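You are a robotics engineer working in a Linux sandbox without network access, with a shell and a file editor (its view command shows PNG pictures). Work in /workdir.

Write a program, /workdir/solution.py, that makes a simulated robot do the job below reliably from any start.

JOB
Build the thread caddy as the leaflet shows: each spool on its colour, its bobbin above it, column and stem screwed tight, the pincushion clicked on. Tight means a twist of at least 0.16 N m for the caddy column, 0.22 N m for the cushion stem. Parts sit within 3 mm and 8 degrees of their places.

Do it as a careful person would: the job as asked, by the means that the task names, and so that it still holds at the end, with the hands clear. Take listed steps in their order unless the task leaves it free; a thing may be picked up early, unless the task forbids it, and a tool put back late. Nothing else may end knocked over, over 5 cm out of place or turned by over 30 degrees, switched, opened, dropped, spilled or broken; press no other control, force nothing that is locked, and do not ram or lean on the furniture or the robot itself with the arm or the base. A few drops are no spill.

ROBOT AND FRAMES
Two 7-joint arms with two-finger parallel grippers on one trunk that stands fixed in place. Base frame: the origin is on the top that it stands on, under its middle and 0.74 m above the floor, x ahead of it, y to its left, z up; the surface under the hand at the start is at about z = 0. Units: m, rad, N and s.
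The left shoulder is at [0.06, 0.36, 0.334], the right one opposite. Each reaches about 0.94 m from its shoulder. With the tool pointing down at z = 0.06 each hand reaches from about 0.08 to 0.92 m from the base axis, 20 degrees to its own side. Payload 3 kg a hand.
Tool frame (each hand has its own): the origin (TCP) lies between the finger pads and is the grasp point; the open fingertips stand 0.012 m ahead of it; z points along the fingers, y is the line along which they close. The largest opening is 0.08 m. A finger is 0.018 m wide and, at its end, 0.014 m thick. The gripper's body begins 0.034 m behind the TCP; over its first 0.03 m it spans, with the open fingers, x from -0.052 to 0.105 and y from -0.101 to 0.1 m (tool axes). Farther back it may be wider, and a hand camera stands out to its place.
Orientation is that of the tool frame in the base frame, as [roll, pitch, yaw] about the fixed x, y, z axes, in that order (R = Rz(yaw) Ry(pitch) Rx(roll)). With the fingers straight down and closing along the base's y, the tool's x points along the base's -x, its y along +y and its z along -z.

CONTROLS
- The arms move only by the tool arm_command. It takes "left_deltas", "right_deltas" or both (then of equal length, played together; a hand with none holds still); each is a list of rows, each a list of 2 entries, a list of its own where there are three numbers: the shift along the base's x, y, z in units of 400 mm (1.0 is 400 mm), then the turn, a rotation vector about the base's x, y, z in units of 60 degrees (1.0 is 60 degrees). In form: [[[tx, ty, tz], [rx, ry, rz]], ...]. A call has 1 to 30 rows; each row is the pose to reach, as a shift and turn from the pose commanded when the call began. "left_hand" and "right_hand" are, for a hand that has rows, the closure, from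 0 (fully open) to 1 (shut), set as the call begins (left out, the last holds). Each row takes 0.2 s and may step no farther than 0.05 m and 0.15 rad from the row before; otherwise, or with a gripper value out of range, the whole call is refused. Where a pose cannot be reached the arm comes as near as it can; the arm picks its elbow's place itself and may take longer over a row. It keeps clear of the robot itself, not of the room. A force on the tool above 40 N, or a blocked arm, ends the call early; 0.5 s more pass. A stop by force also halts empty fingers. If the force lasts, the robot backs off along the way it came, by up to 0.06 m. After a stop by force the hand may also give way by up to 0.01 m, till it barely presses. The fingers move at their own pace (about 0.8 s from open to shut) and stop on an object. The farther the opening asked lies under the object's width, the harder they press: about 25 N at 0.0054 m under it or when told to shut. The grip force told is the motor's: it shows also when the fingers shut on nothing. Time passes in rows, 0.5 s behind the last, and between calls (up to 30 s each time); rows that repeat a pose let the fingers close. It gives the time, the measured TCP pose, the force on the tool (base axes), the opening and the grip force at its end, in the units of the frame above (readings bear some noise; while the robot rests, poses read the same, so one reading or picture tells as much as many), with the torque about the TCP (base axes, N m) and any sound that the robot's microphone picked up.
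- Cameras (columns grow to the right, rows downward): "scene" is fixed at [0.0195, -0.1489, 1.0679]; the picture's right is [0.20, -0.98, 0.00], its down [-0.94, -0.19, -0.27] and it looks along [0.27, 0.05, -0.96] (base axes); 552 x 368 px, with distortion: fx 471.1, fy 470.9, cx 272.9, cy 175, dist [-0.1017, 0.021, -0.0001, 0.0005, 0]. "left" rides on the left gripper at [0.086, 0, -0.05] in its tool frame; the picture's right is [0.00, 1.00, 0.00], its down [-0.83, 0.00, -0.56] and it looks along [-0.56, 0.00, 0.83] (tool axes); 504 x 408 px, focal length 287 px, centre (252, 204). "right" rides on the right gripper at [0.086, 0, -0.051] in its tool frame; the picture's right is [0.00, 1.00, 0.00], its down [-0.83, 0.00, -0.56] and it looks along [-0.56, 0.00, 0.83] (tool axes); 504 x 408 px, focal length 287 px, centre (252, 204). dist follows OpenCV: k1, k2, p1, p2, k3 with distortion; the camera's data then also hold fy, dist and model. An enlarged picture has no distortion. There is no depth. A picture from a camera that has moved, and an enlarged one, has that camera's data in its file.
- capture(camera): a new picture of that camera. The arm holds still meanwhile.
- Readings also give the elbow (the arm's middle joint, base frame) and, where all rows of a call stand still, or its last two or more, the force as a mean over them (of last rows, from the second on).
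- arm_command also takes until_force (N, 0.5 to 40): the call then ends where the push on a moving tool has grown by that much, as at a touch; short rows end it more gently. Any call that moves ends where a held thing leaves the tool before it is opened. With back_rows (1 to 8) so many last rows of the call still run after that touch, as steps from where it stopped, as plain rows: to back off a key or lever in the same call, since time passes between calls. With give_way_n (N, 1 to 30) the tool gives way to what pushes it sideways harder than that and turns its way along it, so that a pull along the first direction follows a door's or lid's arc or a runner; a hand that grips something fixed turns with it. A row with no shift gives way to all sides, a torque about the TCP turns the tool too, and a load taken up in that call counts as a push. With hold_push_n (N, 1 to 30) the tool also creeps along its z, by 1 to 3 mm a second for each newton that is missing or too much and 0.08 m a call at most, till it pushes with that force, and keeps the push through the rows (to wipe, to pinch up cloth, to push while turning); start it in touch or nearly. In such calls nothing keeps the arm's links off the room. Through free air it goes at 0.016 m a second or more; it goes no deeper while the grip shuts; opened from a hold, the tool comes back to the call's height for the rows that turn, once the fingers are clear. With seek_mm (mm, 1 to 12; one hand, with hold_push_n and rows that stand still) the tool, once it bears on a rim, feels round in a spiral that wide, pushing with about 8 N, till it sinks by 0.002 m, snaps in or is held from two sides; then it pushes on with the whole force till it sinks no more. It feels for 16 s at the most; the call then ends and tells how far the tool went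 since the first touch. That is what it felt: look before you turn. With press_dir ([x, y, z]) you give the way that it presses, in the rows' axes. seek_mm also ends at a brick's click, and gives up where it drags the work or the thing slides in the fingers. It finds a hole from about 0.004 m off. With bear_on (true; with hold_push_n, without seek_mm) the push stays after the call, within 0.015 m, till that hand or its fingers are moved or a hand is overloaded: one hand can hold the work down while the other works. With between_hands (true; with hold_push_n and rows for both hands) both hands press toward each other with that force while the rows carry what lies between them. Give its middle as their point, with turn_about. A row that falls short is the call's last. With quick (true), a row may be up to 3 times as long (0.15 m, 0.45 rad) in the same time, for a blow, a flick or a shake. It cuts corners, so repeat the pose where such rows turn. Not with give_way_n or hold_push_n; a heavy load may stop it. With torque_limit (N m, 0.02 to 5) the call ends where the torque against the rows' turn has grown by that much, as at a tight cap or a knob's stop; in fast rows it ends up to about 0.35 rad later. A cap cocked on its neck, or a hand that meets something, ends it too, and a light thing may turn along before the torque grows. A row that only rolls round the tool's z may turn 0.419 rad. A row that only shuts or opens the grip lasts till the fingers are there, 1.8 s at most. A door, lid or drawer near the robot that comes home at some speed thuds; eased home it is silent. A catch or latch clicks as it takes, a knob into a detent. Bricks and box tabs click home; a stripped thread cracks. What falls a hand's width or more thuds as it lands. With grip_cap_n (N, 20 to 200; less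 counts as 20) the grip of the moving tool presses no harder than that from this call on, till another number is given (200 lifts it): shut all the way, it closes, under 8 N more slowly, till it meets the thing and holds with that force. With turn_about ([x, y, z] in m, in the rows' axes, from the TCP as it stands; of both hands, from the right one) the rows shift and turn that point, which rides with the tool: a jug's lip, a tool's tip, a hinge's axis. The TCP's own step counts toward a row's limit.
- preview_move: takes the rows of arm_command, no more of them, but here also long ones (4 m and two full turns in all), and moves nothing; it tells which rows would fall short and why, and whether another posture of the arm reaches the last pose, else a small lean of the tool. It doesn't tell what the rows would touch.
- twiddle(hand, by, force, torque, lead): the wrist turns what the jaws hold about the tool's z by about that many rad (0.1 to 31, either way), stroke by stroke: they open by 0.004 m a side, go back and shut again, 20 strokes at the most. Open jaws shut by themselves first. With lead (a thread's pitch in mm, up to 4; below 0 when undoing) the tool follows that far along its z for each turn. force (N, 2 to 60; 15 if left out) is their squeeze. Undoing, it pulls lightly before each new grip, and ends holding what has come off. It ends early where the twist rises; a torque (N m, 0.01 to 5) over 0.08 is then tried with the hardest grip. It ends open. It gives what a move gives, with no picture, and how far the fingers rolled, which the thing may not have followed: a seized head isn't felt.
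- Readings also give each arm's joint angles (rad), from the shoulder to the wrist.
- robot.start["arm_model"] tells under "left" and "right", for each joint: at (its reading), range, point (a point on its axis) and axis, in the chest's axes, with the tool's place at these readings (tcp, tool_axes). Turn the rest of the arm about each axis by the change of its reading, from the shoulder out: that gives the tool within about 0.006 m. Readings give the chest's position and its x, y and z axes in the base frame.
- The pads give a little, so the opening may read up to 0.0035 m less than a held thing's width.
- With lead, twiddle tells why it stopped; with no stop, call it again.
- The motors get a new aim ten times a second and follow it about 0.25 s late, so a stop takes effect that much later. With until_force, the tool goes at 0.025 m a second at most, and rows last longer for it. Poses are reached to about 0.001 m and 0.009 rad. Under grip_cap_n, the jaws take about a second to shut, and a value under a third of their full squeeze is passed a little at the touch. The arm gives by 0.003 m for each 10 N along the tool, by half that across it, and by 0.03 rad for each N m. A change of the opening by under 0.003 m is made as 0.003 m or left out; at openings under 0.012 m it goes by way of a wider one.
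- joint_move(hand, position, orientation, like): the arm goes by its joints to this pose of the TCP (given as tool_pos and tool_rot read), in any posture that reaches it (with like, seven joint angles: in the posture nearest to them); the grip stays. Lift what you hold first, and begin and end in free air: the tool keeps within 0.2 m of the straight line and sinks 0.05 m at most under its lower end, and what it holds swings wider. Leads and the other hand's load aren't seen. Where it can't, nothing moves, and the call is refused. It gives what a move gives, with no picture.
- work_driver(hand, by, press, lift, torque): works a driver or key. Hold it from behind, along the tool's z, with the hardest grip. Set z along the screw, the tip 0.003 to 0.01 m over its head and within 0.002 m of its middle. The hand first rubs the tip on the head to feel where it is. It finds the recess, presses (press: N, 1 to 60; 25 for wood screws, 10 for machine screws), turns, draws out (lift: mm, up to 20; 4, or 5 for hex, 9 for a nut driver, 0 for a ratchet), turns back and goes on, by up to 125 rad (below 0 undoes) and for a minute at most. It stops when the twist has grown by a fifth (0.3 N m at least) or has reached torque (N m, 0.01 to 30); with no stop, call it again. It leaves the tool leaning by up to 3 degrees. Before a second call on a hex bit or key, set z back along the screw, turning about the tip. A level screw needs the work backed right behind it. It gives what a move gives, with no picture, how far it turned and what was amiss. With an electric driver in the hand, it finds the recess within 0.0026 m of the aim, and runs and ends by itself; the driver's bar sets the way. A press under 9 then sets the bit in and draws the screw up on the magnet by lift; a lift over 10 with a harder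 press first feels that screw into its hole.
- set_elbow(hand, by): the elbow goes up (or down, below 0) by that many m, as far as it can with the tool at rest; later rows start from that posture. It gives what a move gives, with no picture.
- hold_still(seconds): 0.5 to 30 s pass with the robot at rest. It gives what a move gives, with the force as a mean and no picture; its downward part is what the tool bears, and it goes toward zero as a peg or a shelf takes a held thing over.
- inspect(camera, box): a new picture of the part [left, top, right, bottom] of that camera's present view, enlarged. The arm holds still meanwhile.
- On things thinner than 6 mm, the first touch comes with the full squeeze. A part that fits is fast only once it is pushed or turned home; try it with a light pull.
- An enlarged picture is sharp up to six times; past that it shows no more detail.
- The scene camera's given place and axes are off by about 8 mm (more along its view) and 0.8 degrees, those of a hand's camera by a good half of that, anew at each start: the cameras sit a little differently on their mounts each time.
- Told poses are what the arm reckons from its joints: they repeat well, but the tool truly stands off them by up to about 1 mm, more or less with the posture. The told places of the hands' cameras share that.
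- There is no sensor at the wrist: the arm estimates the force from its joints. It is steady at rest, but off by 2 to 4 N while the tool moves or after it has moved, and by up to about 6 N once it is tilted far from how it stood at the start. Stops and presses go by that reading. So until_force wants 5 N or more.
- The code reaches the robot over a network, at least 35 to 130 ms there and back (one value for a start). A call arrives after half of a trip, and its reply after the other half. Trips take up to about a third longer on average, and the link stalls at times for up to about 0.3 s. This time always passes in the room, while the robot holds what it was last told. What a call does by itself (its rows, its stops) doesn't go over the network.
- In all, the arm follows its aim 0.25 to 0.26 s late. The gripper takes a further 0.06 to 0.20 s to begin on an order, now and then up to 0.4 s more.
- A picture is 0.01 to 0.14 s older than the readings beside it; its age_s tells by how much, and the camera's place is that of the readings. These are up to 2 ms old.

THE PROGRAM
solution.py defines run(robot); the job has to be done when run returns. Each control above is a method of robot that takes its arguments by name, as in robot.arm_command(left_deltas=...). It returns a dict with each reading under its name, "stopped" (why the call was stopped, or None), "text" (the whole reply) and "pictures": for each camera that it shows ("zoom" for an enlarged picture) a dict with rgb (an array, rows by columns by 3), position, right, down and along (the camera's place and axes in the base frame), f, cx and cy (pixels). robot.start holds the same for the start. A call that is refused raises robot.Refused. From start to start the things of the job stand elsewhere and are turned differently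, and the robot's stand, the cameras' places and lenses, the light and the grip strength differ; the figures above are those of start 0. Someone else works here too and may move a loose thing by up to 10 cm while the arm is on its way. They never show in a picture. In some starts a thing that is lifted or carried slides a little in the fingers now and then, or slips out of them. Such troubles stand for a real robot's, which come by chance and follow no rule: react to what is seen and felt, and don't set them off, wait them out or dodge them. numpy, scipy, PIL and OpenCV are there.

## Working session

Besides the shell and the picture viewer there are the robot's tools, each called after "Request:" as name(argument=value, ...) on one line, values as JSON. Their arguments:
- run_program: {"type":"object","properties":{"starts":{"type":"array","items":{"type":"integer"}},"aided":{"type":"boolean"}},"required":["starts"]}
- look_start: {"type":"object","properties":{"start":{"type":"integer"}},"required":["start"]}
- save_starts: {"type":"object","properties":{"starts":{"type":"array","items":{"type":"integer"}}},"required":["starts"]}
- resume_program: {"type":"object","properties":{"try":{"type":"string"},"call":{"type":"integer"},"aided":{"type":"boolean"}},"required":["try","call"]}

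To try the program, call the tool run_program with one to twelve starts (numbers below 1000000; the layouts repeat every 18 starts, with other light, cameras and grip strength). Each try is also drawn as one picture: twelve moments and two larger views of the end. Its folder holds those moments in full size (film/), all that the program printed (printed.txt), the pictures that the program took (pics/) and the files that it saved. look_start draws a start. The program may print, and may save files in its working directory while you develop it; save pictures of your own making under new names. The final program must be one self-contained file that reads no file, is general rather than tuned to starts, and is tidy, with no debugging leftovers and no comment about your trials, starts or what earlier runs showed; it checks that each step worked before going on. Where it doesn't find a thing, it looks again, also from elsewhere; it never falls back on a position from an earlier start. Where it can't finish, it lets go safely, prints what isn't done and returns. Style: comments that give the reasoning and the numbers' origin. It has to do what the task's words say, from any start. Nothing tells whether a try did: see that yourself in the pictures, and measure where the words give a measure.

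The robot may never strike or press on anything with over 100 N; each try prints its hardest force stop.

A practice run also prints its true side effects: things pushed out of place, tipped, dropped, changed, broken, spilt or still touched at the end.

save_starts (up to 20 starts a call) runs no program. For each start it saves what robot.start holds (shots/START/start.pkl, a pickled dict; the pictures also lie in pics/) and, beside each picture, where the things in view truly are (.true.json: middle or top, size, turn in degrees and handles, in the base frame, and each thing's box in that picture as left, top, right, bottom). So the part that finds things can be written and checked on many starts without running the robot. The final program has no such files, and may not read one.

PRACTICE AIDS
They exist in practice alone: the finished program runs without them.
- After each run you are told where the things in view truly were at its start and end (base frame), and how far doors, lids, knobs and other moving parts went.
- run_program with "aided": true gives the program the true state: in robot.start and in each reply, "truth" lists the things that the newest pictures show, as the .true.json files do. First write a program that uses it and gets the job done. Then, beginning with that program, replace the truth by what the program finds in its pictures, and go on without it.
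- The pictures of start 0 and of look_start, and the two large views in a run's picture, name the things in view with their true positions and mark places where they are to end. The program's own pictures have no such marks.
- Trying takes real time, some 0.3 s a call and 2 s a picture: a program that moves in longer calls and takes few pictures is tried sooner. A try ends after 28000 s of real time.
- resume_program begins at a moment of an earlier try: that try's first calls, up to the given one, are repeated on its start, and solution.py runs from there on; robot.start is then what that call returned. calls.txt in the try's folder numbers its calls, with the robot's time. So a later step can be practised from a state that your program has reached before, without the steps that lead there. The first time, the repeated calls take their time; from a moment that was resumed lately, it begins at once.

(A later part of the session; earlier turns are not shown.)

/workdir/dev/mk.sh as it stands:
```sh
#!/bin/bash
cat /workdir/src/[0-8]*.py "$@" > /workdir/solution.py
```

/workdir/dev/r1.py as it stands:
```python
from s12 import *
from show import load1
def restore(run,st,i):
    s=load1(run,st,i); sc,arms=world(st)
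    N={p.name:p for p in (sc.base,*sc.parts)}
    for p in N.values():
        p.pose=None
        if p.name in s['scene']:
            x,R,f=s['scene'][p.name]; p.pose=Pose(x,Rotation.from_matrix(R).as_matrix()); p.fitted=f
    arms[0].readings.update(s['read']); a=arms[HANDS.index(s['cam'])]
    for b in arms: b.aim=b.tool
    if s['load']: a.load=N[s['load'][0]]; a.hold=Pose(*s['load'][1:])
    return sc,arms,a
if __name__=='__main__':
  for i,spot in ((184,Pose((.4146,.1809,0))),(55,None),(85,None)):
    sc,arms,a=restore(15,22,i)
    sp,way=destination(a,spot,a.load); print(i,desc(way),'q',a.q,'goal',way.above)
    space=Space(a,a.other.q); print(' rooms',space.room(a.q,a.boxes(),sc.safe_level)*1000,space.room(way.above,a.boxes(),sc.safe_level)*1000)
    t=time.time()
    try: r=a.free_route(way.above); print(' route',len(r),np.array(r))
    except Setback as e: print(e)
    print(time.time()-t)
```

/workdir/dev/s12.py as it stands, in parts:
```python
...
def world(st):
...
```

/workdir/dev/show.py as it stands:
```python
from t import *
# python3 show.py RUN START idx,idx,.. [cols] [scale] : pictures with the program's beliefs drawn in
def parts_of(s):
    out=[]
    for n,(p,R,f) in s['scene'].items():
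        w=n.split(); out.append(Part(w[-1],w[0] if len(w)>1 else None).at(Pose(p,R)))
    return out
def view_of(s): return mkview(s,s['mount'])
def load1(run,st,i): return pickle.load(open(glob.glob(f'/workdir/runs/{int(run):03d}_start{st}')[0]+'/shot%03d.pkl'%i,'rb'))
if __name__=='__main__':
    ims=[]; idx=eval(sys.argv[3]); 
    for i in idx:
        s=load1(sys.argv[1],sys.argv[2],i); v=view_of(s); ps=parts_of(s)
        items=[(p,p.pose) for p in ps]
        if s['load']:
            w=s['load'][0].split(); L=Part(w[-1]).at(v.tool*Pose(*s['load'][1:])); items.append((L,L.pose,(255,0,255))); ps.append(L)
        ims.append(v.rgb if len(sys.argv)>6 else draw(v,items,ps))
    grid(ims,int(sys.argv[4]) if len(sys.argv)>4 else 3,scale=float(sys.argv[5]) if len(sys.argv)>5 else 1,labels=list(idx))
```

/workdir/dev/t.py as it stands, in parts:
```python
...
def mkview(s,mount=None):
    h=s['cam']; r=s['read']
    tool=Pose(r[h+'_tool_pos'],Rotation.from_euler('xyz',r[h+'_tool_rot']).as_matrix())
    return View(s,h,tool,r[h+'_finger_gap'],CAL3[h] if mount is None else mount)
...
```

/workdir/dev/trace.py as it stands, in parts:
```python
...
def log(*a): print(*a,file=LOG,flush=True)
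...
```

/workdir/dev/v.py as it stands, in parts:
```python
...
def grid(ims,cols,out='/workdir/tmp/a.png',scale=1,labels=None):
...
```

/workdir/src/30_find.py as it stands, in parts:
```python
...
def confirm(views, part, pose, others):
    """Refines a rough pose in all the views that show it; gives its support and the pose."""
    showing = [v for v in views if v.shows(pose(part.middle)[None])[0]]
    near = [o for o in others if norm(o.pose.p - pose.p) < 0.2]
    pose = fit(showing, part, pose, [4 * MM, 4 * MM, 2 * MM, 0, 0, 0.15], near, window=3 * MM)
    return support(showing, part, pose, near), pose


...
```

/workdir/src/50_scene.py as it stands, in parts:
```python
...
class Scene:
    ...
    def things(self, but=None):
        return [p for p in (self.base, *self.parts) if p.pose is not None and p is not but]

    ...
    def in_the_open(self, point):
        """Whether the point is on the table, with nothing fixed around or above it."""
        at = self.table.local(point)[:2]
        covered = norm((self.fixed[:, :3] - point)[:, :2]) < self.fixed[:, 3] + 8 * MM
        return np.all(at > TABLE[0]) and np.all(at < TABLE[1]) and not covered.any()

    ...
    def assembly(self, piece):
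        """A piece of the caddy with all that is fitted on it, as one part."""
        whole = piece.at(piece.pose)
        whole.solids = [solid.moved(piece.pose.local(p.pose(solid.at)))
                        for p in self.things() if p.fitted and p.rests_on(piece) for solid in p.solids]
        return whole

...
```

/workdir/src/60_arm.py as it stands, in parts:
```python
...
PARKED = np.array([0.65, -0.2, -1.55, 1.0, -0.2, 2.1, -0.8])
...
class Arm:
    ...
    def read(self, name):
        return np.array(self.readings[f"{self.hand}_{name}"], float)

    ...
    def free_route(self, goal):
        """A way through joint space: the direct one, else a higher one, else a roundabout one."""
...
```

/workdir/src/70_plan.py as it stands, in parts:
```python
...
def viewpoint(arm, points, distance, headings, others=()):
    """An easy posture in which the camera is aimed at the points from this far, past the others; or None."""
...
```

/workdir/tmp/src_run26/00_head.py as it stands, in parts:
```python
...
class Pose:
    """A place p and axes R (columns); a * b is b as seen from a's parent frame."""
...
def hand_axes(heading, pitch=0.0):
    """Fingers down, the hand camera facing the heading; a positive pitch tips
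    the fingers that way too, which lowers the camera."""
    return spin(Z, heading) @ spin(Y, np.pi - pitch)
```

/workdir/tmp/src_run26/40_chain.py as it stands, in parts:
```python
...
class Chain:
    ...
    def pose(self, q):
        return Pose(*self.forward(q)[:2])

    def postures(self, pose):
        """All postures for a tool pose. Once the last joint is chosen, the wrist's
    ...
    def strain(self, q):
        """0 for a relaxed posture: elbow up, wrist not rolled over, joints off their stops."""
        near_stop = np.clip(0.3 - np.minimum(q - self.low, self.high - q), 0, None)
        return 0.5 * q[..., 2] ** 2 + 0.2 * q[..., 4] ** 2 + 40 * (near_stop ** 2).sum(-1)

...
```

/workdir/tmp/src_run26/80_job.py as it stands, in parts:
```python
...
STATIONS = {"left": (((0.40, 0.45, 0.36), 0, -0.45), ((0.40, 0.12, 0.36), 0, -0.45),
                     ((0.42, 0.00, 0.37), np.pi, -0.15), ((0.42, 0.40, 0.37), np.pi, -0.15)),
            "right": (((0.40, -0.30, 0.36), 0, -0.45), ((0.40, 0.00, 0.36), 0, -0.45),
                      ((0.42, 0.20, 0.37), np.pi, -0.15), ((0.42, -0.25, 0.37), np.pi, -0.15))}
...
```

```bash
cd /workdir/dev; cat > m6.py <<'E'
from r1 import *
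import re
ims=[]
for run,st in [(17,18),(17,5),(17,20),(17,22),(15,26),(24,9),(15,22)]:
    txt=open(f'../runs/{run:03d}_start{st}/log.txt').read(); out=[]
    for k,sec in enumerate(txt.split('  RECOVER\n')[1:][:6]):
        idx=[int(i) for i in re.findall(r'shot (\d+) f 2[89]\d\n',sec)][:8]
        if len(idx)<8: continue
        sc,arms,a=restore(run,st,idx[0]); V=[mkview(s,s['mount']) for s in (load1(run,st,i) for i in idx)]
        d=sc.top_disc; s,p=confirm(V,sc.assembly(d),d.pose,[p for p in sc.things() if not p.fitted]); out.append(f'{d.name}{sum(p.fitted for p in sc.parts)}:{s:.2f}')
        if (run,st,k) in((17,5,0),(17,20,0)): ims+=[V[i].rgb for i in (1,2,5)]
    print(run,st,out)
grid(ims,3)
E
OMP_NUM_THREADS=1 timeout 550 python m6.py
```

```text
17 18 ['tier15:0.75', 'tier19:0.02', 'tier19:0.02', 'tier19:0.02', 'tier19:0.03', 'tier19:0.01']
17 5 ['tier19:0.03', 'tier19:0.03', 'tier19:0.03', 'tier19:0.02', 'tier19:0.01']
17 20 ['tier19:-0.00', 'tier19:0.01', 'tier19:0.01', 'tier19:0.01', 'tier19:0.00']
17 22 ['base4:0.75', 'tier15:0.72', 'tier18:0.69', 'tier18:0.68', 'tier18:0.69', 'tier18:0.68']
15 26 ['tier13:0.71', 'tier14:0.72', 'tier15:0.73', 'tier15:0.73', 'tier16:0.72', 'tier16:0.70']
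24 9 ['base8:0.75', 'base8:0.75', 'base8:0.75']
15 22 ['base3:0.76', 'base3:0.74', 'base3:0.47', 'base3:0.49', 'base3:0.52', 'base3:0.76']
```

View /workdir/tmp/a.png

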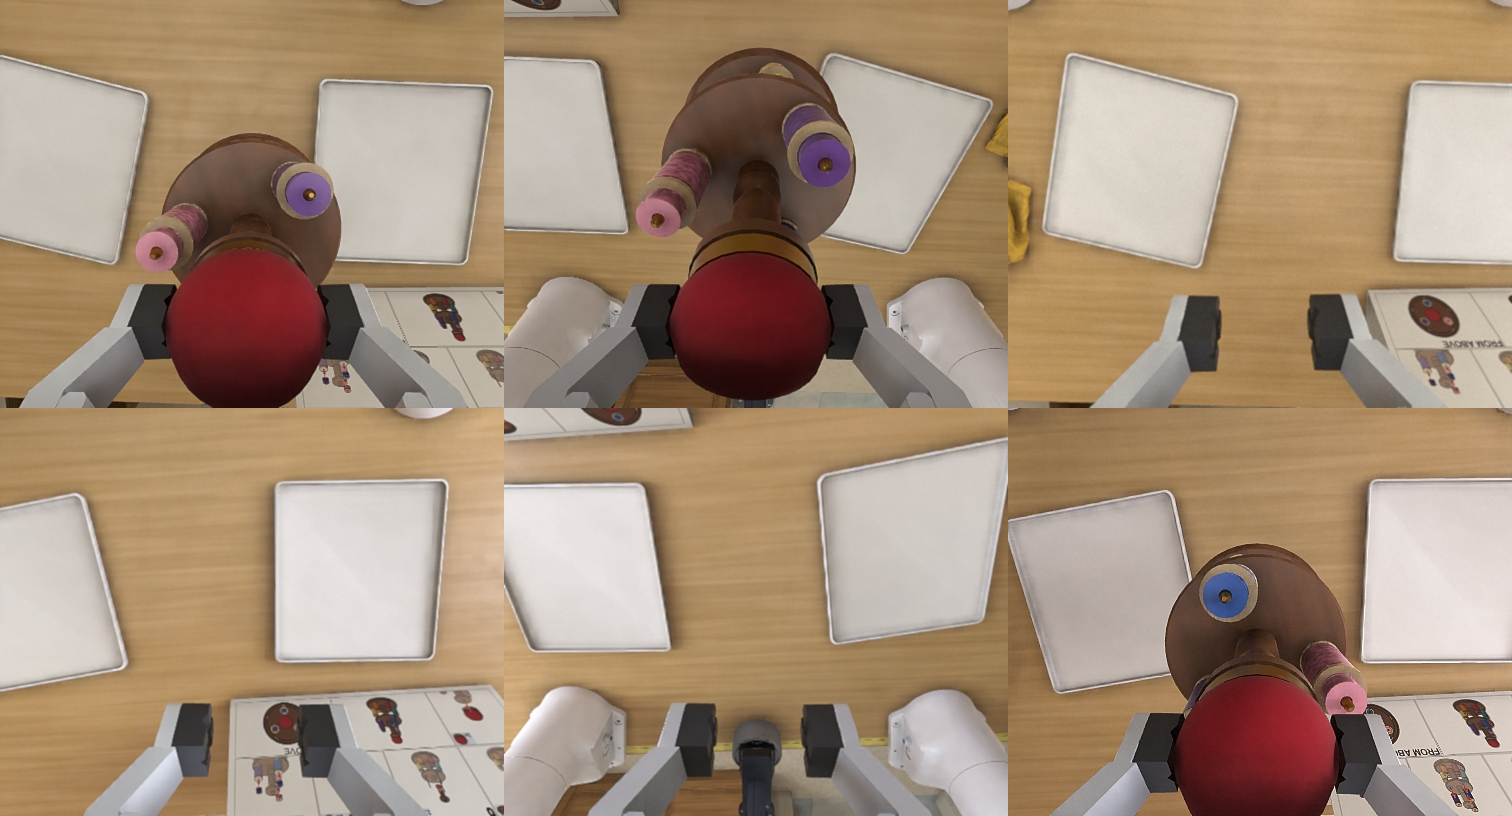

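```bash
cd /workdir/dev; cat > s20.py <<'E'
from s12 import *
for st in map(int,sys.argv[1:]):
    sc,arms=world(st); out=[]
    for a in arms:
        for h in np.radians([180,90,0,-90]):
            q=viewpoint(a,sc.base.pose([0.04*Z]),0.24,h+np.radians([0,-30,30])); out.append('-' if q is None else '%.1f'%a.chain.strain(q))
        prev=PARKED
        for place,heading,pitch in STATIONS[a.hand]:
            P=a.chain.postures(Pose(place,hand_axes(heading,pitch))); q=P[a.chain.strain(P).argmin()]
            a.readings[a.hand+'_joint angles']=prev; out.append(len(a.free_route(q))); prev=q
        a.readings[a.hand+'_joint angles']=PARKED; out.append('|')
    print(st,*out,[p.name for p in sc.parts if p.pose and not sc.in_the_open(p.pose.p)])
E
OMP_NUM_THREADS=1 timeout 550 python s20.py 0 1 2 3 4 5 6 7 8 9 10 11 12 13 14 15 16 17 & OMP_NUM_THREADS=1 timeout 550 python s12.py 0 4 7 9 > ../tmp/o.txt; wait; cat ../tmp/o.txt
```

```text
0 0.0 0.0 0.0 0.0 2 2 2 2 | 0.0 0.0 0.0 0.0 2 2 2 2 | []
1 0.0 0.0 0.0 0.0 2 2 2 2 | 0.0 0.0 0.0 0.0 2 2 2 2 | []
2 0.0 0.1 0.0 0.0 2 2 2 2 | 0.0 0.0 0.0 0.0 2 2 2 2 | []
3 0.0 0.0 0.0 0.0 2 2 2 2 | 0.0 0.0 0.0 0.0 2 2 2 2 | []
4 0.4 0.8 0.2 0.5 2 2 2 2 | 0.0 0.0 0.0 0.0 2 2 2 2 | []
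5 0.0 0.0 0.2 0.0 2 2 2 2 | 0.0 0.0 0.0 0.0 2 2 2 2 | []
6 0.0 0.0 0.0 0.0 2 2 2 2 | 0.0 0.0 0.0 0.0 2 2 2 2 | []
7 0.8 1.2 0.5 0.9 2 2 2 2 | 0.0 0.0 0.0 0.0 2 2 2 2 | []
8 0.0 0.0 0.0 0.0 2 2 2 2 | 0.0 0.0 0.0 0.0 2 2 2 2 | []
9 0.0 0.0 0.0 0.0 2 2 2 2 | 0.0 0.0 0.0 0.0 2 2 2 2 | []
10 0.0 0.0 0.0 0.0 2 2 2 2 | 0.0 0.0 0.0 0.0 2 2 2 2 | []
11 0.0 0.0 0.0 0.0 2 2 2 2 | 0.0 0.0 0.0 0.0 2 2 2 2 | []
12 0.0 0.0 0.0 0.0 2 2 2 2 | 0.0 0.0 0.0 0.0 2 2 2 2 | []
13 0.0 0.0 0.0 0.0 2 2 2 2 | 0.0 0.0 0.0 0.2 2 2 2 2 | []
14 0.0 0.0 0.0 0.1 2 2 2 2 | 0.0 0.0 0.0 0.0 2 2 2 2 | []
15 0.0 0.1 0.0 0.0 2 2 2 2 | 0.0 0.0 0.0 0.0 2 2 2 2 | []
16 0.0 0.1 0.0 0.0 2 2 2 2 | 0.0 0.0 0.0 0.0 2 2 2 2 | []
17 0.0 0.1 0.0 0.0 2 2 2 2 | 0.0 0.0 0.0 0.0 2 2 2 2 | []
START 0 [ 0.26 -0.13 -0.  ] 2 12990
yellow bobbin [ 0.1  -0.47] |  r 4.85 hd  -70 p -0.86 d0 > r 1.83 hd    5 p -0.86 d0 16.4s
red bobbin    [0.18 0.1 ] |  l 3.53 hd -150 p -0.50 d0 > l 1.24 hd -145 p -0.50 d0 11.1s
total 74s
START 4 [0.25 0.25 0.  ] 2 12990
teal bobbin   [0.19 0.59] |  l 1.57 hd  -90 p 0.56 d0 > l 0.86 hd -180 p 0.56 d0 to [0.53 0.01] |  r 0.20 hd  180 p 0.00 d0 > r 0.70 hd  136 p 0.00 d0 10.9s
yellow bobbin [ 0.04 -0.13] |  l 4.06 hd  160 p 0.60 d0 > l 1.31 hd  136 p 0.60 d0 3.2s
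red bobbin    [0.19 0.49] | pink spool r 2.02 hd  130 p 0.56 d0 > r 0.84 hd -151 p 0.56 d0 to [0.53 0.01] |  l 5.82 hd   30 p -0.50 d0 > l 1.22 hd -160 p -0.50 d0 to [0.28 0.04] |  r 0.21 hd  -20 p 0.00 d0 > r 0.61 hd  156 p 0.00 d0 26.6s
blue spool    [0.29 0.51] |  l 0.85 hd -130 p 0.50 d0 > l 0.76 hd  129 p 0.50 d0 to [0.38 0.  ] |  r 0.53 hd -130 p -0.25 d0 > r 3.30 hd  156 p -0.25 d0 10.7s
pink bobbin   [0.19 0.54] |  l 1.80 hd   30 p -0.92 d0 > l 2.83 hd   47 p -0.92 d0 29.8s
purple bobbin [0.24 0.41] |  l 3.09 hd   70 p -0.86 d0 > l 1.85 hd  -54 p -0.86 d0 12.1s
total 124s
START 7 [0.24 0.25 0.  ] 2 12990
teal bobbin   [0.17 0.59] |  l 2.31 hd  -90 p 0.60 d0 > l 0.91 hd  162 p 0.60 d0 to [0.51 0.01] |  r 0.20 hd  170 p 0.00 d0 > r 0.91 hd  156 p 0.00 d0 14.1s
red bobbin    [0.18 0.49] | pink spool r 2.72 hd  140 p 0.60 d0 > r 0.90 hd -150 p 0.60 d0 to [0.51 0.01] | purple spool l 1.23 hd   70 p -0.50 d0 > l 0.92 hd  -50 p -0.50 d0 to [0.5 0.1] |  l 4.01 hd   50 p -0.70 d0 > l 1.13 hd  -61 p -0.70 d0 to [ 0.56 -0.03] |  r 0.52 hd  -70 p 0.00 d0 > r 0.72 hd  156 p 0.00 d0 39.1s
blue spool    [0.28 0.51] |  l 1.04 hd   40 p -0.50 d0 > l 0.76 hd  -50 p -0.50 d0 to [ 0.38 -0.  ] |  r 0.20 hd   30 p 0.00 d0 > r 4.47 hd  156 p 0.00 d18 21.1s
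pink bobbin   [0.18 0.53] |  l 1.79 hd   60 p -0.92 d0 > l 3.10 hd   46 p -0.92 d0 29.4s
purple bobbin [0.18 0.43] |  l 3.04 hd   30 p -0.92 d0 > l 1.98 hd  -54 p -0.92 d0 17.0s
total 156s
START 9 [ 0.31  0.02 -0.  ] 2 12990
total 54s
```

```bash
cd /workdir && dev/mk.sh dev/trace.py && python -m pyflakes solution.py 2>&1 | head; python -c "exec(open('solution.py').read())"; rm -f log.txt; cp -r src tmp/src_run27
```

```text
python3.13: No module named pyflakes
```

Request:
run_program(starts=[36,40,43,45,38,42,46,53], aided=true)

```text
start 36: the program ran to its end; ended at 1491 s after 858 calls; force stops 0; side effects: none; picture: runs/027_start36/film.png
truly, at the start (base frame, m): caddy tier middle [0.383, -0.416, 0.043], turned -85.0 degrees; silk spool middle [0.283, -0.304, 0.029], turned -85.0 degrees; silk bobbin middle [0.179, 0.096, 0.01], turned -173.0 degrees; silk spool middle [0.369, 0.035, 0.029], turned -91.0 degrees; silk bobbin middle [0.281, -0.356, 0.01], turned 88.0 degrees; silk spool middle [0.296, 0.189, 0.029], turned -91.0 degrees; silk spool middle [0.294, 0.033, 0.029], turned -91.0 degrees; silk bobbin middle [0.234, -0.372, 0.01], turned 5.0 degrees; silk spool middle [0.343, -0.297, 0.029], turned -85.0 degrees; silk bobbin middle [0.196, 0.194, 0.01], turned -91.0 degrees; silk spool middle [0.295, 0.111, 0.029], turned -91.0 degrees; silk bobbin middle [0.292, -0.413, 0.01], turned 23.0 degrees; silk spool middle [0.25, 0.184, 0.029], turned -117.0 degrees; silk bobbin middle [0.194, 0.032, 0.01], turned -91.0 degrees; silk spool middle [0.247, 0.085, 0.029], turned -75.0 degrees; silk bobbin middle [0.19, 0.14, 0.01], turned -91.0 degrees
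truly, at the end (base frame, m): caddy tier middle [0.258, -0.125, 0.149], turned -84.0 degrees; silk spool middle [0.205, -0.13, 0.047], turned 50.0 degrees; silk bobbin middle [0.205, -0.13, 0.078], turned -21.0 degrees; silk spool middle [0.245, -0.177, 0.047], turned 134.0 degrees; silk spool middle [0.303, -0.153, 0.047], turned -154.0 degrees; silk spool middle [0.297, -0.091, 0.047], turned 149.0 degrees; silk spool middle [0.237, -0.076, 0.047], turned -109.0 degrees; silk bobbin middle [0.237, -0.077, 0.078], turned -145.0 degrees; silk spool middle [0.213, -0.131, 0.145], turned 114.0 degrees; silk bobbin middle [0.213, -0.131, 0.176], turned 30.0 degrees; silk spool middle [0.284, -0.161, 0.145], turned -149.0 degrees; silk bobbin middle [0.285, -0.161, 0.176], turned -103.0 degrees; silk spool middle [0.276, -0.084, 0.145], turned -49.0 degrees; silk bobbin middle [0.276, -0.085, 0.176], turned -23.0 degrees; cushion stem middle [0.257, -0.126, 0.179], turned 178.0 degrees; pincushion middle [0.257, -0.126, 0.231], turned 148.0 degrees
green spool: the left arm was stopped: stopped in row 4 (left hand): the held thing left the tool; the commanded pose is now the measured one
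blue bobbin: the left arm would fall short
blue bobbin: the left arm would fall short
blue bobbin: the left arm would fall short
The caddy is built.

start 40: the program ran to its end; ended at 2321 s after 1309 calls; force stops 0; side effects: none; picture: runs/027_start40/film.png
truly, at the start (base frame, m): caddy tier middle [0.385, -0.035, 0.043], turned -84.0 degrees; silk spool middle [0.282, 0.074, 0.029], turned -84.0 degrees; silk bobbin middle [0.194, 0.485, 0.01], turned -88.0 degrees; silk spool middle [0.37, 0.441, 0.029], turned -88.0 degrees; silk bobbin middle [0.281, 0.024, 0.01], turned 1.0 degrees; silk spool middle [0.291, 0.592, 0.029], turned -88.0 degrees; silk spool middle [0.296, 0.436, 0.029], turned -88.0 degrees; silk bobbin middle [0.24, 0.007, 0.01], turned 5.0 degrees; silk spool middle [0.341, 0.083, 0.029], turned -84.0 degrees; silk bobbin middle [0.191, 0.592, 0.01], turned -88.0 degrees; silk spool middle [0.293, 0.514, 0.029], turned -88.0 degrees; silk bobbin middle [0.239, -0.041, 0.01], turned -84.0 degrees; silk spool middle [0.24, 0.562, 0.029], turned -88.0 degrees; silk bobbin middle [0.242, 0.413, 0.01], turned 52.0 degrees; silk spool middle [0.243, 0.467, 0.029], turned -88.0 degrees; silk bobbin middle [0.187, 0.538, 0.01], turned -88.0 degrees
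truly, at the end (base frame, m): caddy tier middle [0.252, 0.252, 0.149], turned -82.0 degrees; silk spool middle [0.199, 0.246, 0.047], turned 103.0 degrees; silk spool middle [0.298, 0.226, 0.047], turned -160.0 degrees; silk bobbin middle [0.298, 0.226, 0.078], turned -72.0 degrees; silk spool middle [0.291, 0.288, 0.047], turned -24.0 degrees; silk bobbin middle [0.291, 0.288, 0.078], turned -147.0 degrees; silk spool middle [0.23, 0.3, 0.047], turned -99.0 degrees; silk bobbin middle [0.231, 0.3, 0.078], turned 128.0 degrees; silk spool middle [0.207, 0.245, 0.145], turned 93.0 degrees; silk bobbin middle [0.207, 0.245, 0.176], turned -94.0 degrees; silk spool middle [0.279, 0.217, 0.145], turned 140.0 degrees; silk bobbin middle [0.28, 0.216, 0.176], turned -68.0 degrees; silk spool middle [0.268, 0.294, 0.145], turned -77.0 degrees; silk bobbin middle [0.268, 0.294, 0.176], turned -74.0 degrees; caddy column middle [0.252, 0.252, 0.083], turned 142.0 degrees; cushion stem middle [0.252, 0.252, 0.179], turned 116.0 degrees
pink spool: the right arm was stopped: stopped in row 4 (right hand): the held thing left the tool; the commanded pose is now the measured one
pink spool: the pink spool is not to be found
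pink spool: the pink spool is not to be found
blue spool: the left arm was stopped: stopped in row 4 (left hand): the held thing left the tool; the commanded pose is now the measured one
blue spool: the blue spool has been moved
The caddy is built.

start 43: the program ran to its end; ended at 1578 s after 906 calls; force stops 0; side effects: none; picture: runs/027_start43/film.png
truly, at the start (base frame, m): caddy tier middle [0.365, -0.035, 0.043], turned -86.0 degrees; silk spool middle [0.268, 0.079, 0.029], turned -86.0 degrees; silk bobbin middle [0.179, 0.487, 0.01], turned -91.0 degrees; silk spool middle [0.352, 0.434, 0.029], turned -91.0 degrees; silk bobbin middle [0.231, 0.021, 0.01], turned -168.0 degrees; silk spool middle [0.281, 0.588, 0.029], turned -91.0 degrees; silk bobbin middle [0.082, -0.096, 0.006], turned -34.0 degrees; silk spool middle [0.277, 0.432, 0.029], turned -91.0 degrees; silk bobbin middle [0.199, 0.081, 0.01], turned -35.0 degrees; silk spool middle [0.328, 0.085, 0.029], turned -86.0 degrees; silk bobbin middle [0.176, 0.587, 0.01], turned -38.0 degrees; silk spool middle [0.279, 0.51, 0.029], turned -91.0 degrees; silk bobbin middle [0.268, -0.021, 0.01], turned 153.0 degrees; silk spool middle [0.228, 0.561, 0.029], turned -91.0 degrees; silk spool middle [0.226, 0.466, 0.029], turned -91.0 degrees; silk bobbin middle [0.184, 0.525, 0.01], turned 50.0 degrees
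truly, at the end (base frame, m): caddy tier middle [0.241, 0.254, 0.149], turned -84.0 degrees; silk spool middle [0.188, 0.25, 0.047], turned -71.0 degrees; silk bobbin middle [0.189, 0.249, 0.078], turned -37.0 degrees; silk spool middle [0.23, 0.203, 0.047], turned -61.0 degrees; silk bobbin middle [0.23, 0.203, 0.078], turned 78.0 degrees; silk spool middle [0.287, 0.228, 0.047], turned -165.0 degrees; silk bobbin middle [0.287, 0.228, 0.078], turned -36.0 degrees; silk spool middle [0.28, 0.29, 0.047], turned -38.0 degrees; silk bobbin middle [0.281, 0.289, 0.078], turned 136.0 degrees; silk spool middle [0.219, 0.303, 0.047], turned -100.0 degrees; silk bobbin middle [0.22, 0.303, 0.078], turned 156.0 degrees; silk spool middle [0.197, 0.25, 0.145], turned -76.0 degrees; silk bobbin middle [0.197, 0.25, 0.176], turned -51.0 degrees; silk spool middle [0.268, 0.217, 0.145], turned -132.0 degrees; silk bobbin middle [0.268, 0.217, 0.176], turned -175.0 degrees; silk spool middle [0.26, 0.294, 0.145], turned 162.0 degrees
green bobbin: the green bobbin is not where it was
The caddy is built.

start 45: the program ran to its end; ended at 1375 s after 781 calls; force stops 0; side effects: none; picture: runs/027_start45/film.png
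truly, at the start (base frame, m): caddy tier middle [0.438, -0.274, 0.043], turned -84.0 degrees; silk spool middle [0.317, -0.168, 0.029], turned 33.0 degrees; silk bobbin middle [0.246, 0.245, 0.01], turned -84.0 degrees; silk spool middle [0.425, 0.212, 0.029], turned -84.0 degrees; silk bobbin middle [0.264, -0.222, 0.01], turned -30.0 degrees; silk spool middle [0.336, 0.357, 0.029], turned -84.0 degrees; silk bobbin middle [0.178, -0.35, 0.006], turned -82.0 degrees; silk spool middle [0.351, 0.202, 0.029], turned -84.0 degrees; silk bobbin middle [0.264, -0.162, 0.01], turned -100.0 degrees; silk spool middle [0.396, -0.155, 0.029], turned -84.0 degrees; silk bobbin middle [0.236, 0.352, 0.01], turned -84.0 degrees; silk spool middle [0.343, 0.28, 0.029], turned -84.0 degrees; silk bobbin middle [0.279, -0.275, 0.01], turned -68.0 degrees; silk spool middle [0.287, 0.324, 0.029], turned -84.0 degrees; silk bobbin middle [0.252, 0.19, 0.01], turned -84.0 degrees; silk spool middle [0.294, 0.257, 0.029], turned -46.0 degrees
truly, at the end (base frame, m): caddy tier middle [0.309, 0.016, 0.149], turned -86.0 degrees; silk spool middle [0.257, 0.012, 0.047], turned -52.0 degrees; silk bobbin middle [0.257, 0.012, 0.078], turned 60.0 degrees; silk spool middle [0.297, -0.036, 0.047], turned 159.0 degrees; silk bobbin middle [0.297, -0.036, 0.078], turned 84.0 degrees; silk spool middle [0.354, -0.013, 0.047], turned -10.0 degrees; silk bobbin middle [0.354, -0.013, 0.078], turned -128.0 degrees; silk spool middle [0.35, 0.049, 0.047], turned 149.0 degrees; silk spool middle [0.29, 0.064, 0.047], turned -159.0 degrees; silk bobbin middle [0.29, 0.064, 0.078], turned -101.0 degrees; silk spool middle [0.265, 0.013, 0.145], turned 60.0 degrees; silk bobbin middle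 [0.264, 0.012, 0.176], turned -72.0 degrees; silk spool middle [0.334, -0.022, 0.145], turned 50.0 degrees; silk bobbin middle [0.334, -0.022, 0.176], turned 90.0 degrees; silk spool middle [0.328, 0.056, 0.145], turned 148.0 degrees; silk bobbin middle [0.328, 0.056, 0.176], turned -32.0 degrees
yellow bobbin: the left arm would fall short
yellow bobbin: the left arm would fall short
yellow bobbin: the left arm would fall short
tier: the tier is not where it was
The caddy is built.

start 38: the program ran to its end; ended at 1251 s after 742 calls; force stops 0; side effects: none; picture: runs/027_start38/film.png
truly, at the start (base frame, m): caddy tier middle [0.446, -0.255, 0.043], turned -79.0 degrees; silk spool middle [0.346, -0.155, 0.029], turned 44.0 degrees; silk bobbin middle [0.262, 0.251, 0.01], turned -89.0 degrees; silk spool middle [0.438, 0.204, 0.029], turned -89.0 degrees; silk bobbin middle [0.337, -0.225, 0.01], turned 94.0 degrees; silk spool middle [0.36, 0.356, 0.029], turned -89.0 degrees; silk bobbin middle [0.181, -0.345, 0.006], turned 160.0 degrees; silk spool middle [0.363, 0.2, 0.029], turned -89.0 degrees; silk bobbin middle [0.281, -0.162, 0.01], turned -79.0 degrees; silk spool middle [0.394, -0.141, 0.029], turned -79.0 degrees; silk bobbin middle [0.249, 0.361, 0.01], turned -122.0 degrees; silk spool middle [0.362, 0.278, 0.029], turned -89.0 degrees; silk bobbin middle [0.323, -0.272, 0.01], turned -166.0 degrees; silk spool middle [0.309, 0.327, 0.029], turned -89.0 degrees; silk bobbin middle [0.263, 0.212, 0.01], turned 120.0 degrees; silk spool middle [0.31, 0.232, 0.029], turned -89.0 degrees
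truly, at the end (base frame, m): caddy tier middle [0.314, 0.02, 0.149], turned -88.0 degrees; silk spool middle [0.261, 0.018, 0.047], turned -131.0 degrees; silk bobbin middle [0.261, 0.018, 0.078], turned -54.0 degrees; silk spool middle [0.301, -0.031, 0.047], turned 173.0 degrees; silk bobbin middle [0.301, -0.031, 0.078], turned -154.0 degrees; silk spool middle [0.359, -0.008, 0.047], turned -12.0 degrees; silk bobbin middle [0.359, -0.008, 0.078], turned 112.0 degrees; silk spool middle [0.355, 0.054, 0.047], turned 146.0 degrees; silk spool middle [0.295, 0.07, 0.047], turned -156.0 degrees; silk bobbin middle [0.295, 0.07, 0.078], turned -52.0 degrees; silk spool middle [0.269, 0.019, 0.145], turned 53.0 degrees; silk bobbin middle [0.27, 0.018, 0.176], turned 23.0 degrees; silk spool middle [0.338, -0.017, 0.145], turned 51.0 degrees; silk bobbin middle [0.338, -0.018, 0.176], turned -37.0 degrees; silk spool middle [0.335, 0.06, 0.145], turned 94.0 degrees; silk bobbin middle [0.334, 0.06, 0.176], turned -26.0 degrees
yellow bobbin: the left arm would fall short
The caddy is built.

start 42: the program ran to its end; ended at 1722 s after 995 calls; force stops 0; side effects: none; picture: runs/027_start42/film.png
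truly, at the start (base frame, m): caddy tier middle [0.347, -0.171, 0.043], turned -91.0 degrees; silk spool middle [0.242, -0.066, 0.029], turned -180.0 degrees; silk bobbin middle [0.213, 0.345, 0.01], turned 68.0 degrees; silk spool middle [0.388, 0.314, 0.029], turned -91.0 degrees; silk bobbin middle [0.221, -0.112, 0.01], turned 102.0 degrees; silk spool middle [0.314, 0.468, 0.029], turned -91.0 degrees; silk spool middle [0.312, 0.312, 0.029], turned -91.0 degrees; silk bobbin middle [0.224, -0.158, 0.01], turned 129.0 degrees; silk spool middle [0.318, -0.048, 0.029], turned -91.0 degrees; silk bobbin middle [0.214, 0.473, 0.01], turned -91.0 degrees; silk spool middle [0.313, 0.39, 0.029], turned -91.0 degrees; silk bobbin middle [0.176, -0.155, 0.01], turned 11.0 degrees; silk spool middle [0.265, 0.394, 0.029], turned 136.0 degrees; silk bobbin middle [0.233, 0.292, 0.01], turned 115.0 degrees; silk spool middle [0.261, 0.345, 0.029], turned -91.0 degrees; silk bobbin middle [0.213, 0.405, 0.01], turned 37.0 degrees
truly, at the end (base frame, m): caddy tier middle [0.251, 0.131, 0.149], turned -93.0 degrees; silk spool middle [0.198, 0.131, 0.047], turned -60.0 degrees; silk bobbin middle [0.198, 0.131, 0.078], turned -46.0 degrees; silk spool middle [0.234, 0.08, 0.047], turned 148.0 degrees; silk spool middle [0.293, 0.099, 0.047], turned 171.0 degrees; silk bobbin middle [0.293, 0.099, 0.078], turned 24.0 degrees; silk spool middle [0.293, 0.161, 0.047], turned 139.0 degrees; silk bobbin middle [0.294, 0.161, 0.078], turned -12.0 degrees; silk spool middle [0.234, 0.181, 0.047], turned -107.0 degrees; silk bobbin middle [0.235, 0.182, 0.078], turned 86.0 degrees; silk spool middle [0.206, 0.134, 0.145], turned 108.0 degrees; silk bobbin middle [0.206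, 0.133, 0.176], turned -136.0 degrees; silk spool middle [0.271, 0.091, 0.145], turned 78.0 degrees; silk bobbin middle [0.271, 0.091, 0.176], turned 77.0 degrees; silk spool middle [0.276, 0.168, 0.145], turned 88.0 degrees; silk bobbin middle [0.276, 0.168, 0.176], turned 55.0 degrees
column: the left arm was stopped: stopped in row 4 (left hand): the held thing left the tool; the commanded pose is now the measured one
red bobbin: the right arm would fall short
red bobbin: the right arm would fall short
tier: the right arm was stopped: stopped in row 4 (right hand): the held thing left the tool; the commanded pose is now the measured one
purple spool: the left arm was stopped: stopped in row 4 (left hand): the held thing left the tool; the commanded pose is now the measured one
The caddy is built.

start 46: the program ran to its end; ended at 1427 s after 826 calls; force stops 0; side effects: none; picture: runs/027_start46/film.png
truly, at the start (base frame, m): caddy tier middle [0.366, -0.09, 0.043], turned -93.0 degrees; silk spool middle [0.256, 0.037, 0.029], turned -74.0 degrees; silk bobbin middle [0.223, 0.462, 0.01], turned 134.0 degrees; silk spool middle [0.425, 0.392, 0.029], turned -93.0 degrees; silk bobbin middle [0.239, -0.011, 0.01], turned -165.0 degrees; silk spool middle [0.357, 0.549, 0.029], turned -93.0 degrees; silk bobbin middle [0.129, -0.18, 0.006], turned 40.0 degrees; silk spool middle [0.35, 0.393, 0.029], turned -93.0 degrees; silk bobbin middle [0.273, -0.045, 0.01], turned -94.0 degrees; silk spool middle [0.342, 0.033, 0.029], turned -93.0 degrees; silk bobbin middle [0.287, 0.561, 0.01], turned -47.0 degrees; silk spool middle [0.353, 0.471, 0.029], turned -93.0 degrees; silk bobbin middle [0.222, -0.073, 0.01], turned -93.0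 degrees; silk spool middle [0.301, 0.484, 0.029], turned 88.0 degrees; silk bobbin middle [0.296, 0.387, 0.01], turned -48.0 degrees; silk spool middle [0.299, 0.428, 0.029], turned -93.0 degrees
truly, at the end (base frame, m): caddy tier middle [0.281, 0.214, 0.149], turned -91.0 degrees; silk spool middle [0.228, 0.216, 0.047], turned 80.0 degrees; silk bobbin middle [0.227, 0.217, 0.078], turned 149.0 degrees; silk spool middle [0.261, 0.165, 0.047], turned -66.0 degrees; silk bobbin middle [0.262, 0.165, 0.078], turned 163.0 degrees; silk spool middle [0.322, 0.181, 0.047], turned 164.0 degrees; silk bobbin middle [0.322, 0.181, 0.078], turned -23.0 degrees; silk spool middle [0.325, 0.243, 0.047], turned -16.0 degrees; silk spool middle [0.267, 0.265, 0.047], turned -165.0 degrees; silk bobbin middle [0.267, 0.265, 0.078], turned 177.0 degrees; silk spool middle [0.236, 0.215, 0.145], turned 156.0 degrees; silk bobbin middle [0.236, 0.215, 0.176], turned 78.0 degrees; silk spool middle [0.302, 0.174, 0.145], turned 9.0 degrees; silk bobbin middle [0.302, 0.174, 0.176], turned -161.0 degrees; silk spool middle [0.303, 0.252, 0.145], turned 28.0 degrees; silk bobbin middle [0.305, 0.252, 0.176], turned -62.0 degrees
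The caddy is built.

start 53: the program ran to its end; ended at 1214 s after 751 calls; force stops 0; side effects: none; picture: runs/027_start53/film.png
truly, at the start (base frame, m): caddy tier middle [0.447, -0.271, 0.043], turned -83.0 degrees; silk spool middle [0.344, -0.163, 0.029], turned -83.0 degrees; silk bobbin middle [0.267, 0.255, 0.01], turned 99.0 degrees; silk spool middle [0.426, 0.214, 0.029], turned -85.0 degrees; silk bobbin middle [0.296, -0.224, 0.01], turned -83.0 degrees; silk spool middle [0.339, 0.36, 0.029], turned -85.0 degrees; silk bobbin middle [0.294, -0.403, 0.006], turned -127.0 degrees; silk spool middle [0.351, 0.205, 0.029], turned -85.0 degrees; silk bobbin middle [0.342, -0.223, 0.01], turned -37.0 degrees; silk spool middle [0.403, -0.154, 0.029], turned -83.0 degrees; silk spool middle [0.345, 0.282, 0.029], turned -85.0 degrees; silk bobbin middle [0.302, -0.279, 0.01], turned -83.0 degrees; silk spool middle [0.294, 0.307, 0.029], turned 57.0 degrees; silk spool middle [0.305, 0.195, 0.029], turned 121.0 degrees; caddy column middle [0.417, 0.368, 0.065], turned -85.0 degrees; cushion stem middle [0.468, -0.148, 0.047], turned -83.0 degrees
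truly, at the end (base frame, m): caddy tier middle [0.312, 0.015, 0.149], turned -84.0 degrees; silk spool middle [0.259, 0.01, 0.047], turned 160.0 degrees; silk bobbin middle [0.259, 0.01, 0.078], turned -115.0 degrees; silk spool middle [0.301, -0.036, 0.047], turned 140.0 degrees; silk bobbin middle [0.301, -0.036, 0.078], turned -75.0 degrees; silk spool middle [0.357, -0.011, 0.047], turned -33.0 degrees; silk bobbin middle [0.358, -0.011, 0.078], turned 85.0 degrees; silk spool middle [0.352, 0.05, 0.047], turned 159.0 degrees; silk bobbin middle [0.351, 0.051, 0.078], turned -41.0 degrees; silk spool middle [0.291, 0.064, 0.047], turned -158.0 degrees; silk bobbin middle [0.291, 0.065, 0.078], turned -101.0 degrees; silk spool middle [0.267, 0.01, 0.145], turned 60.0 degrees; silk bobbin middle [0.267, 0.01, 0.176], turned -89.0 degrees; silk spool middle [0.338, -0.021, 0.145], turned -158.0 degrees; silk bobbin middle [0.338, -0.02, 0.176], turned -137.0 degrees; silk spool middle [0.329, 0.057, 0.145], turned 129.0 degrees
green spool: the green spool is not where it was
The caddy is built.
```

```bash
cd /workdir; ls; ls runs | tail -12; wc -l src/*; cat dev/mk.sh
```

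```text
dev
pics
runs
shots
solution.py
src
start0
tmp
025_start27
025_start31
026_start1
026_start22
027_start36
027_start38
027_start40
027_start42
027_start43
027_start45
027_start46
027_start53
  143 src/00_head.py
  202 src/10_shapes.py
  177 src/20_view.py
  155 src/30_find.py
  131 src/40_chain.py
  165 src/50_scene.py
  283 src/60_arm.py
  308 src/70_plan.py
  131 src/75_look.py
  351 src/80_job.py
 2046 total
#!/bin/bash
cat /workdir/src/[0-8]*.py "$@" > /workdir/solution.py
Roundabout (random-tree) route planner added; trace updated; dev/m1.py replays close looks, dev/r1.py restore(run,st,shot) restores a state.
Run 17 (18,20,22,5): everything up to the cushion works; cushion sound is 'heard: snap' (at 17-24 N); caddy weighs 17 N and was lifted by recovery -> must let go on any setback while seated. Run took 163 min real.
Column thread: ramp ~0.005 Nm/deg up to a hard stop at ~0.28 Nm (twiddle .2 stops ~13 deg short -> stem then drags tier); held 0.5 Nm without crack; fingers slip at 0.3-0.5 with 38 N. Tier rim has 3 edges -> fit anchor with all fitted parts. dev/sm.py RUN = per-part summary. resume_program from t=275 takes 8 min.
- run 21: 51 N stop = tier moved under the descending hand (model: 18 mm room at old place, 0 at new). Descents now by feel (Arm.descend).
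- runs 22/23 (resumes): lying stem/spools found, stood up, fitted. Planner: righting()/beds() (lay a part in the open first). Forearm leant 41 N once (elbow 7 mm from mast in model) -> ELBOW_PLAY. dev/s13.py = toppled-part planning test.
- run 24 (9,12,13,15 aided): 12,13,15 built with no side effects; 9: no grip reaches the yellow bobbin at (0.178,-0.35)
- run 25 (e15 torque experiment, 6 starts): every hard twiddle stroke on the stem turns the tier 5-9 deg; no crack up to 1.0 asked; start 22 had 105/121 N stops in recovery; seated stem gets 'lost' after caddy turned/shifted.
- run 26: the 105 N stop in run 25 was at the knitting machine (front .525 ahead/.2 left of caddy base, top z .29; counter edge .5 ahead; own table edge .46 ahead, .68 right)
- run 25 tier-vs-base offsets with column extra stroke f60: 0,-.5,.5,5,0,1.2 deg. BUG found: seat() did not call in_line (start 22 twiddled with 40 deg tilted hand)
```

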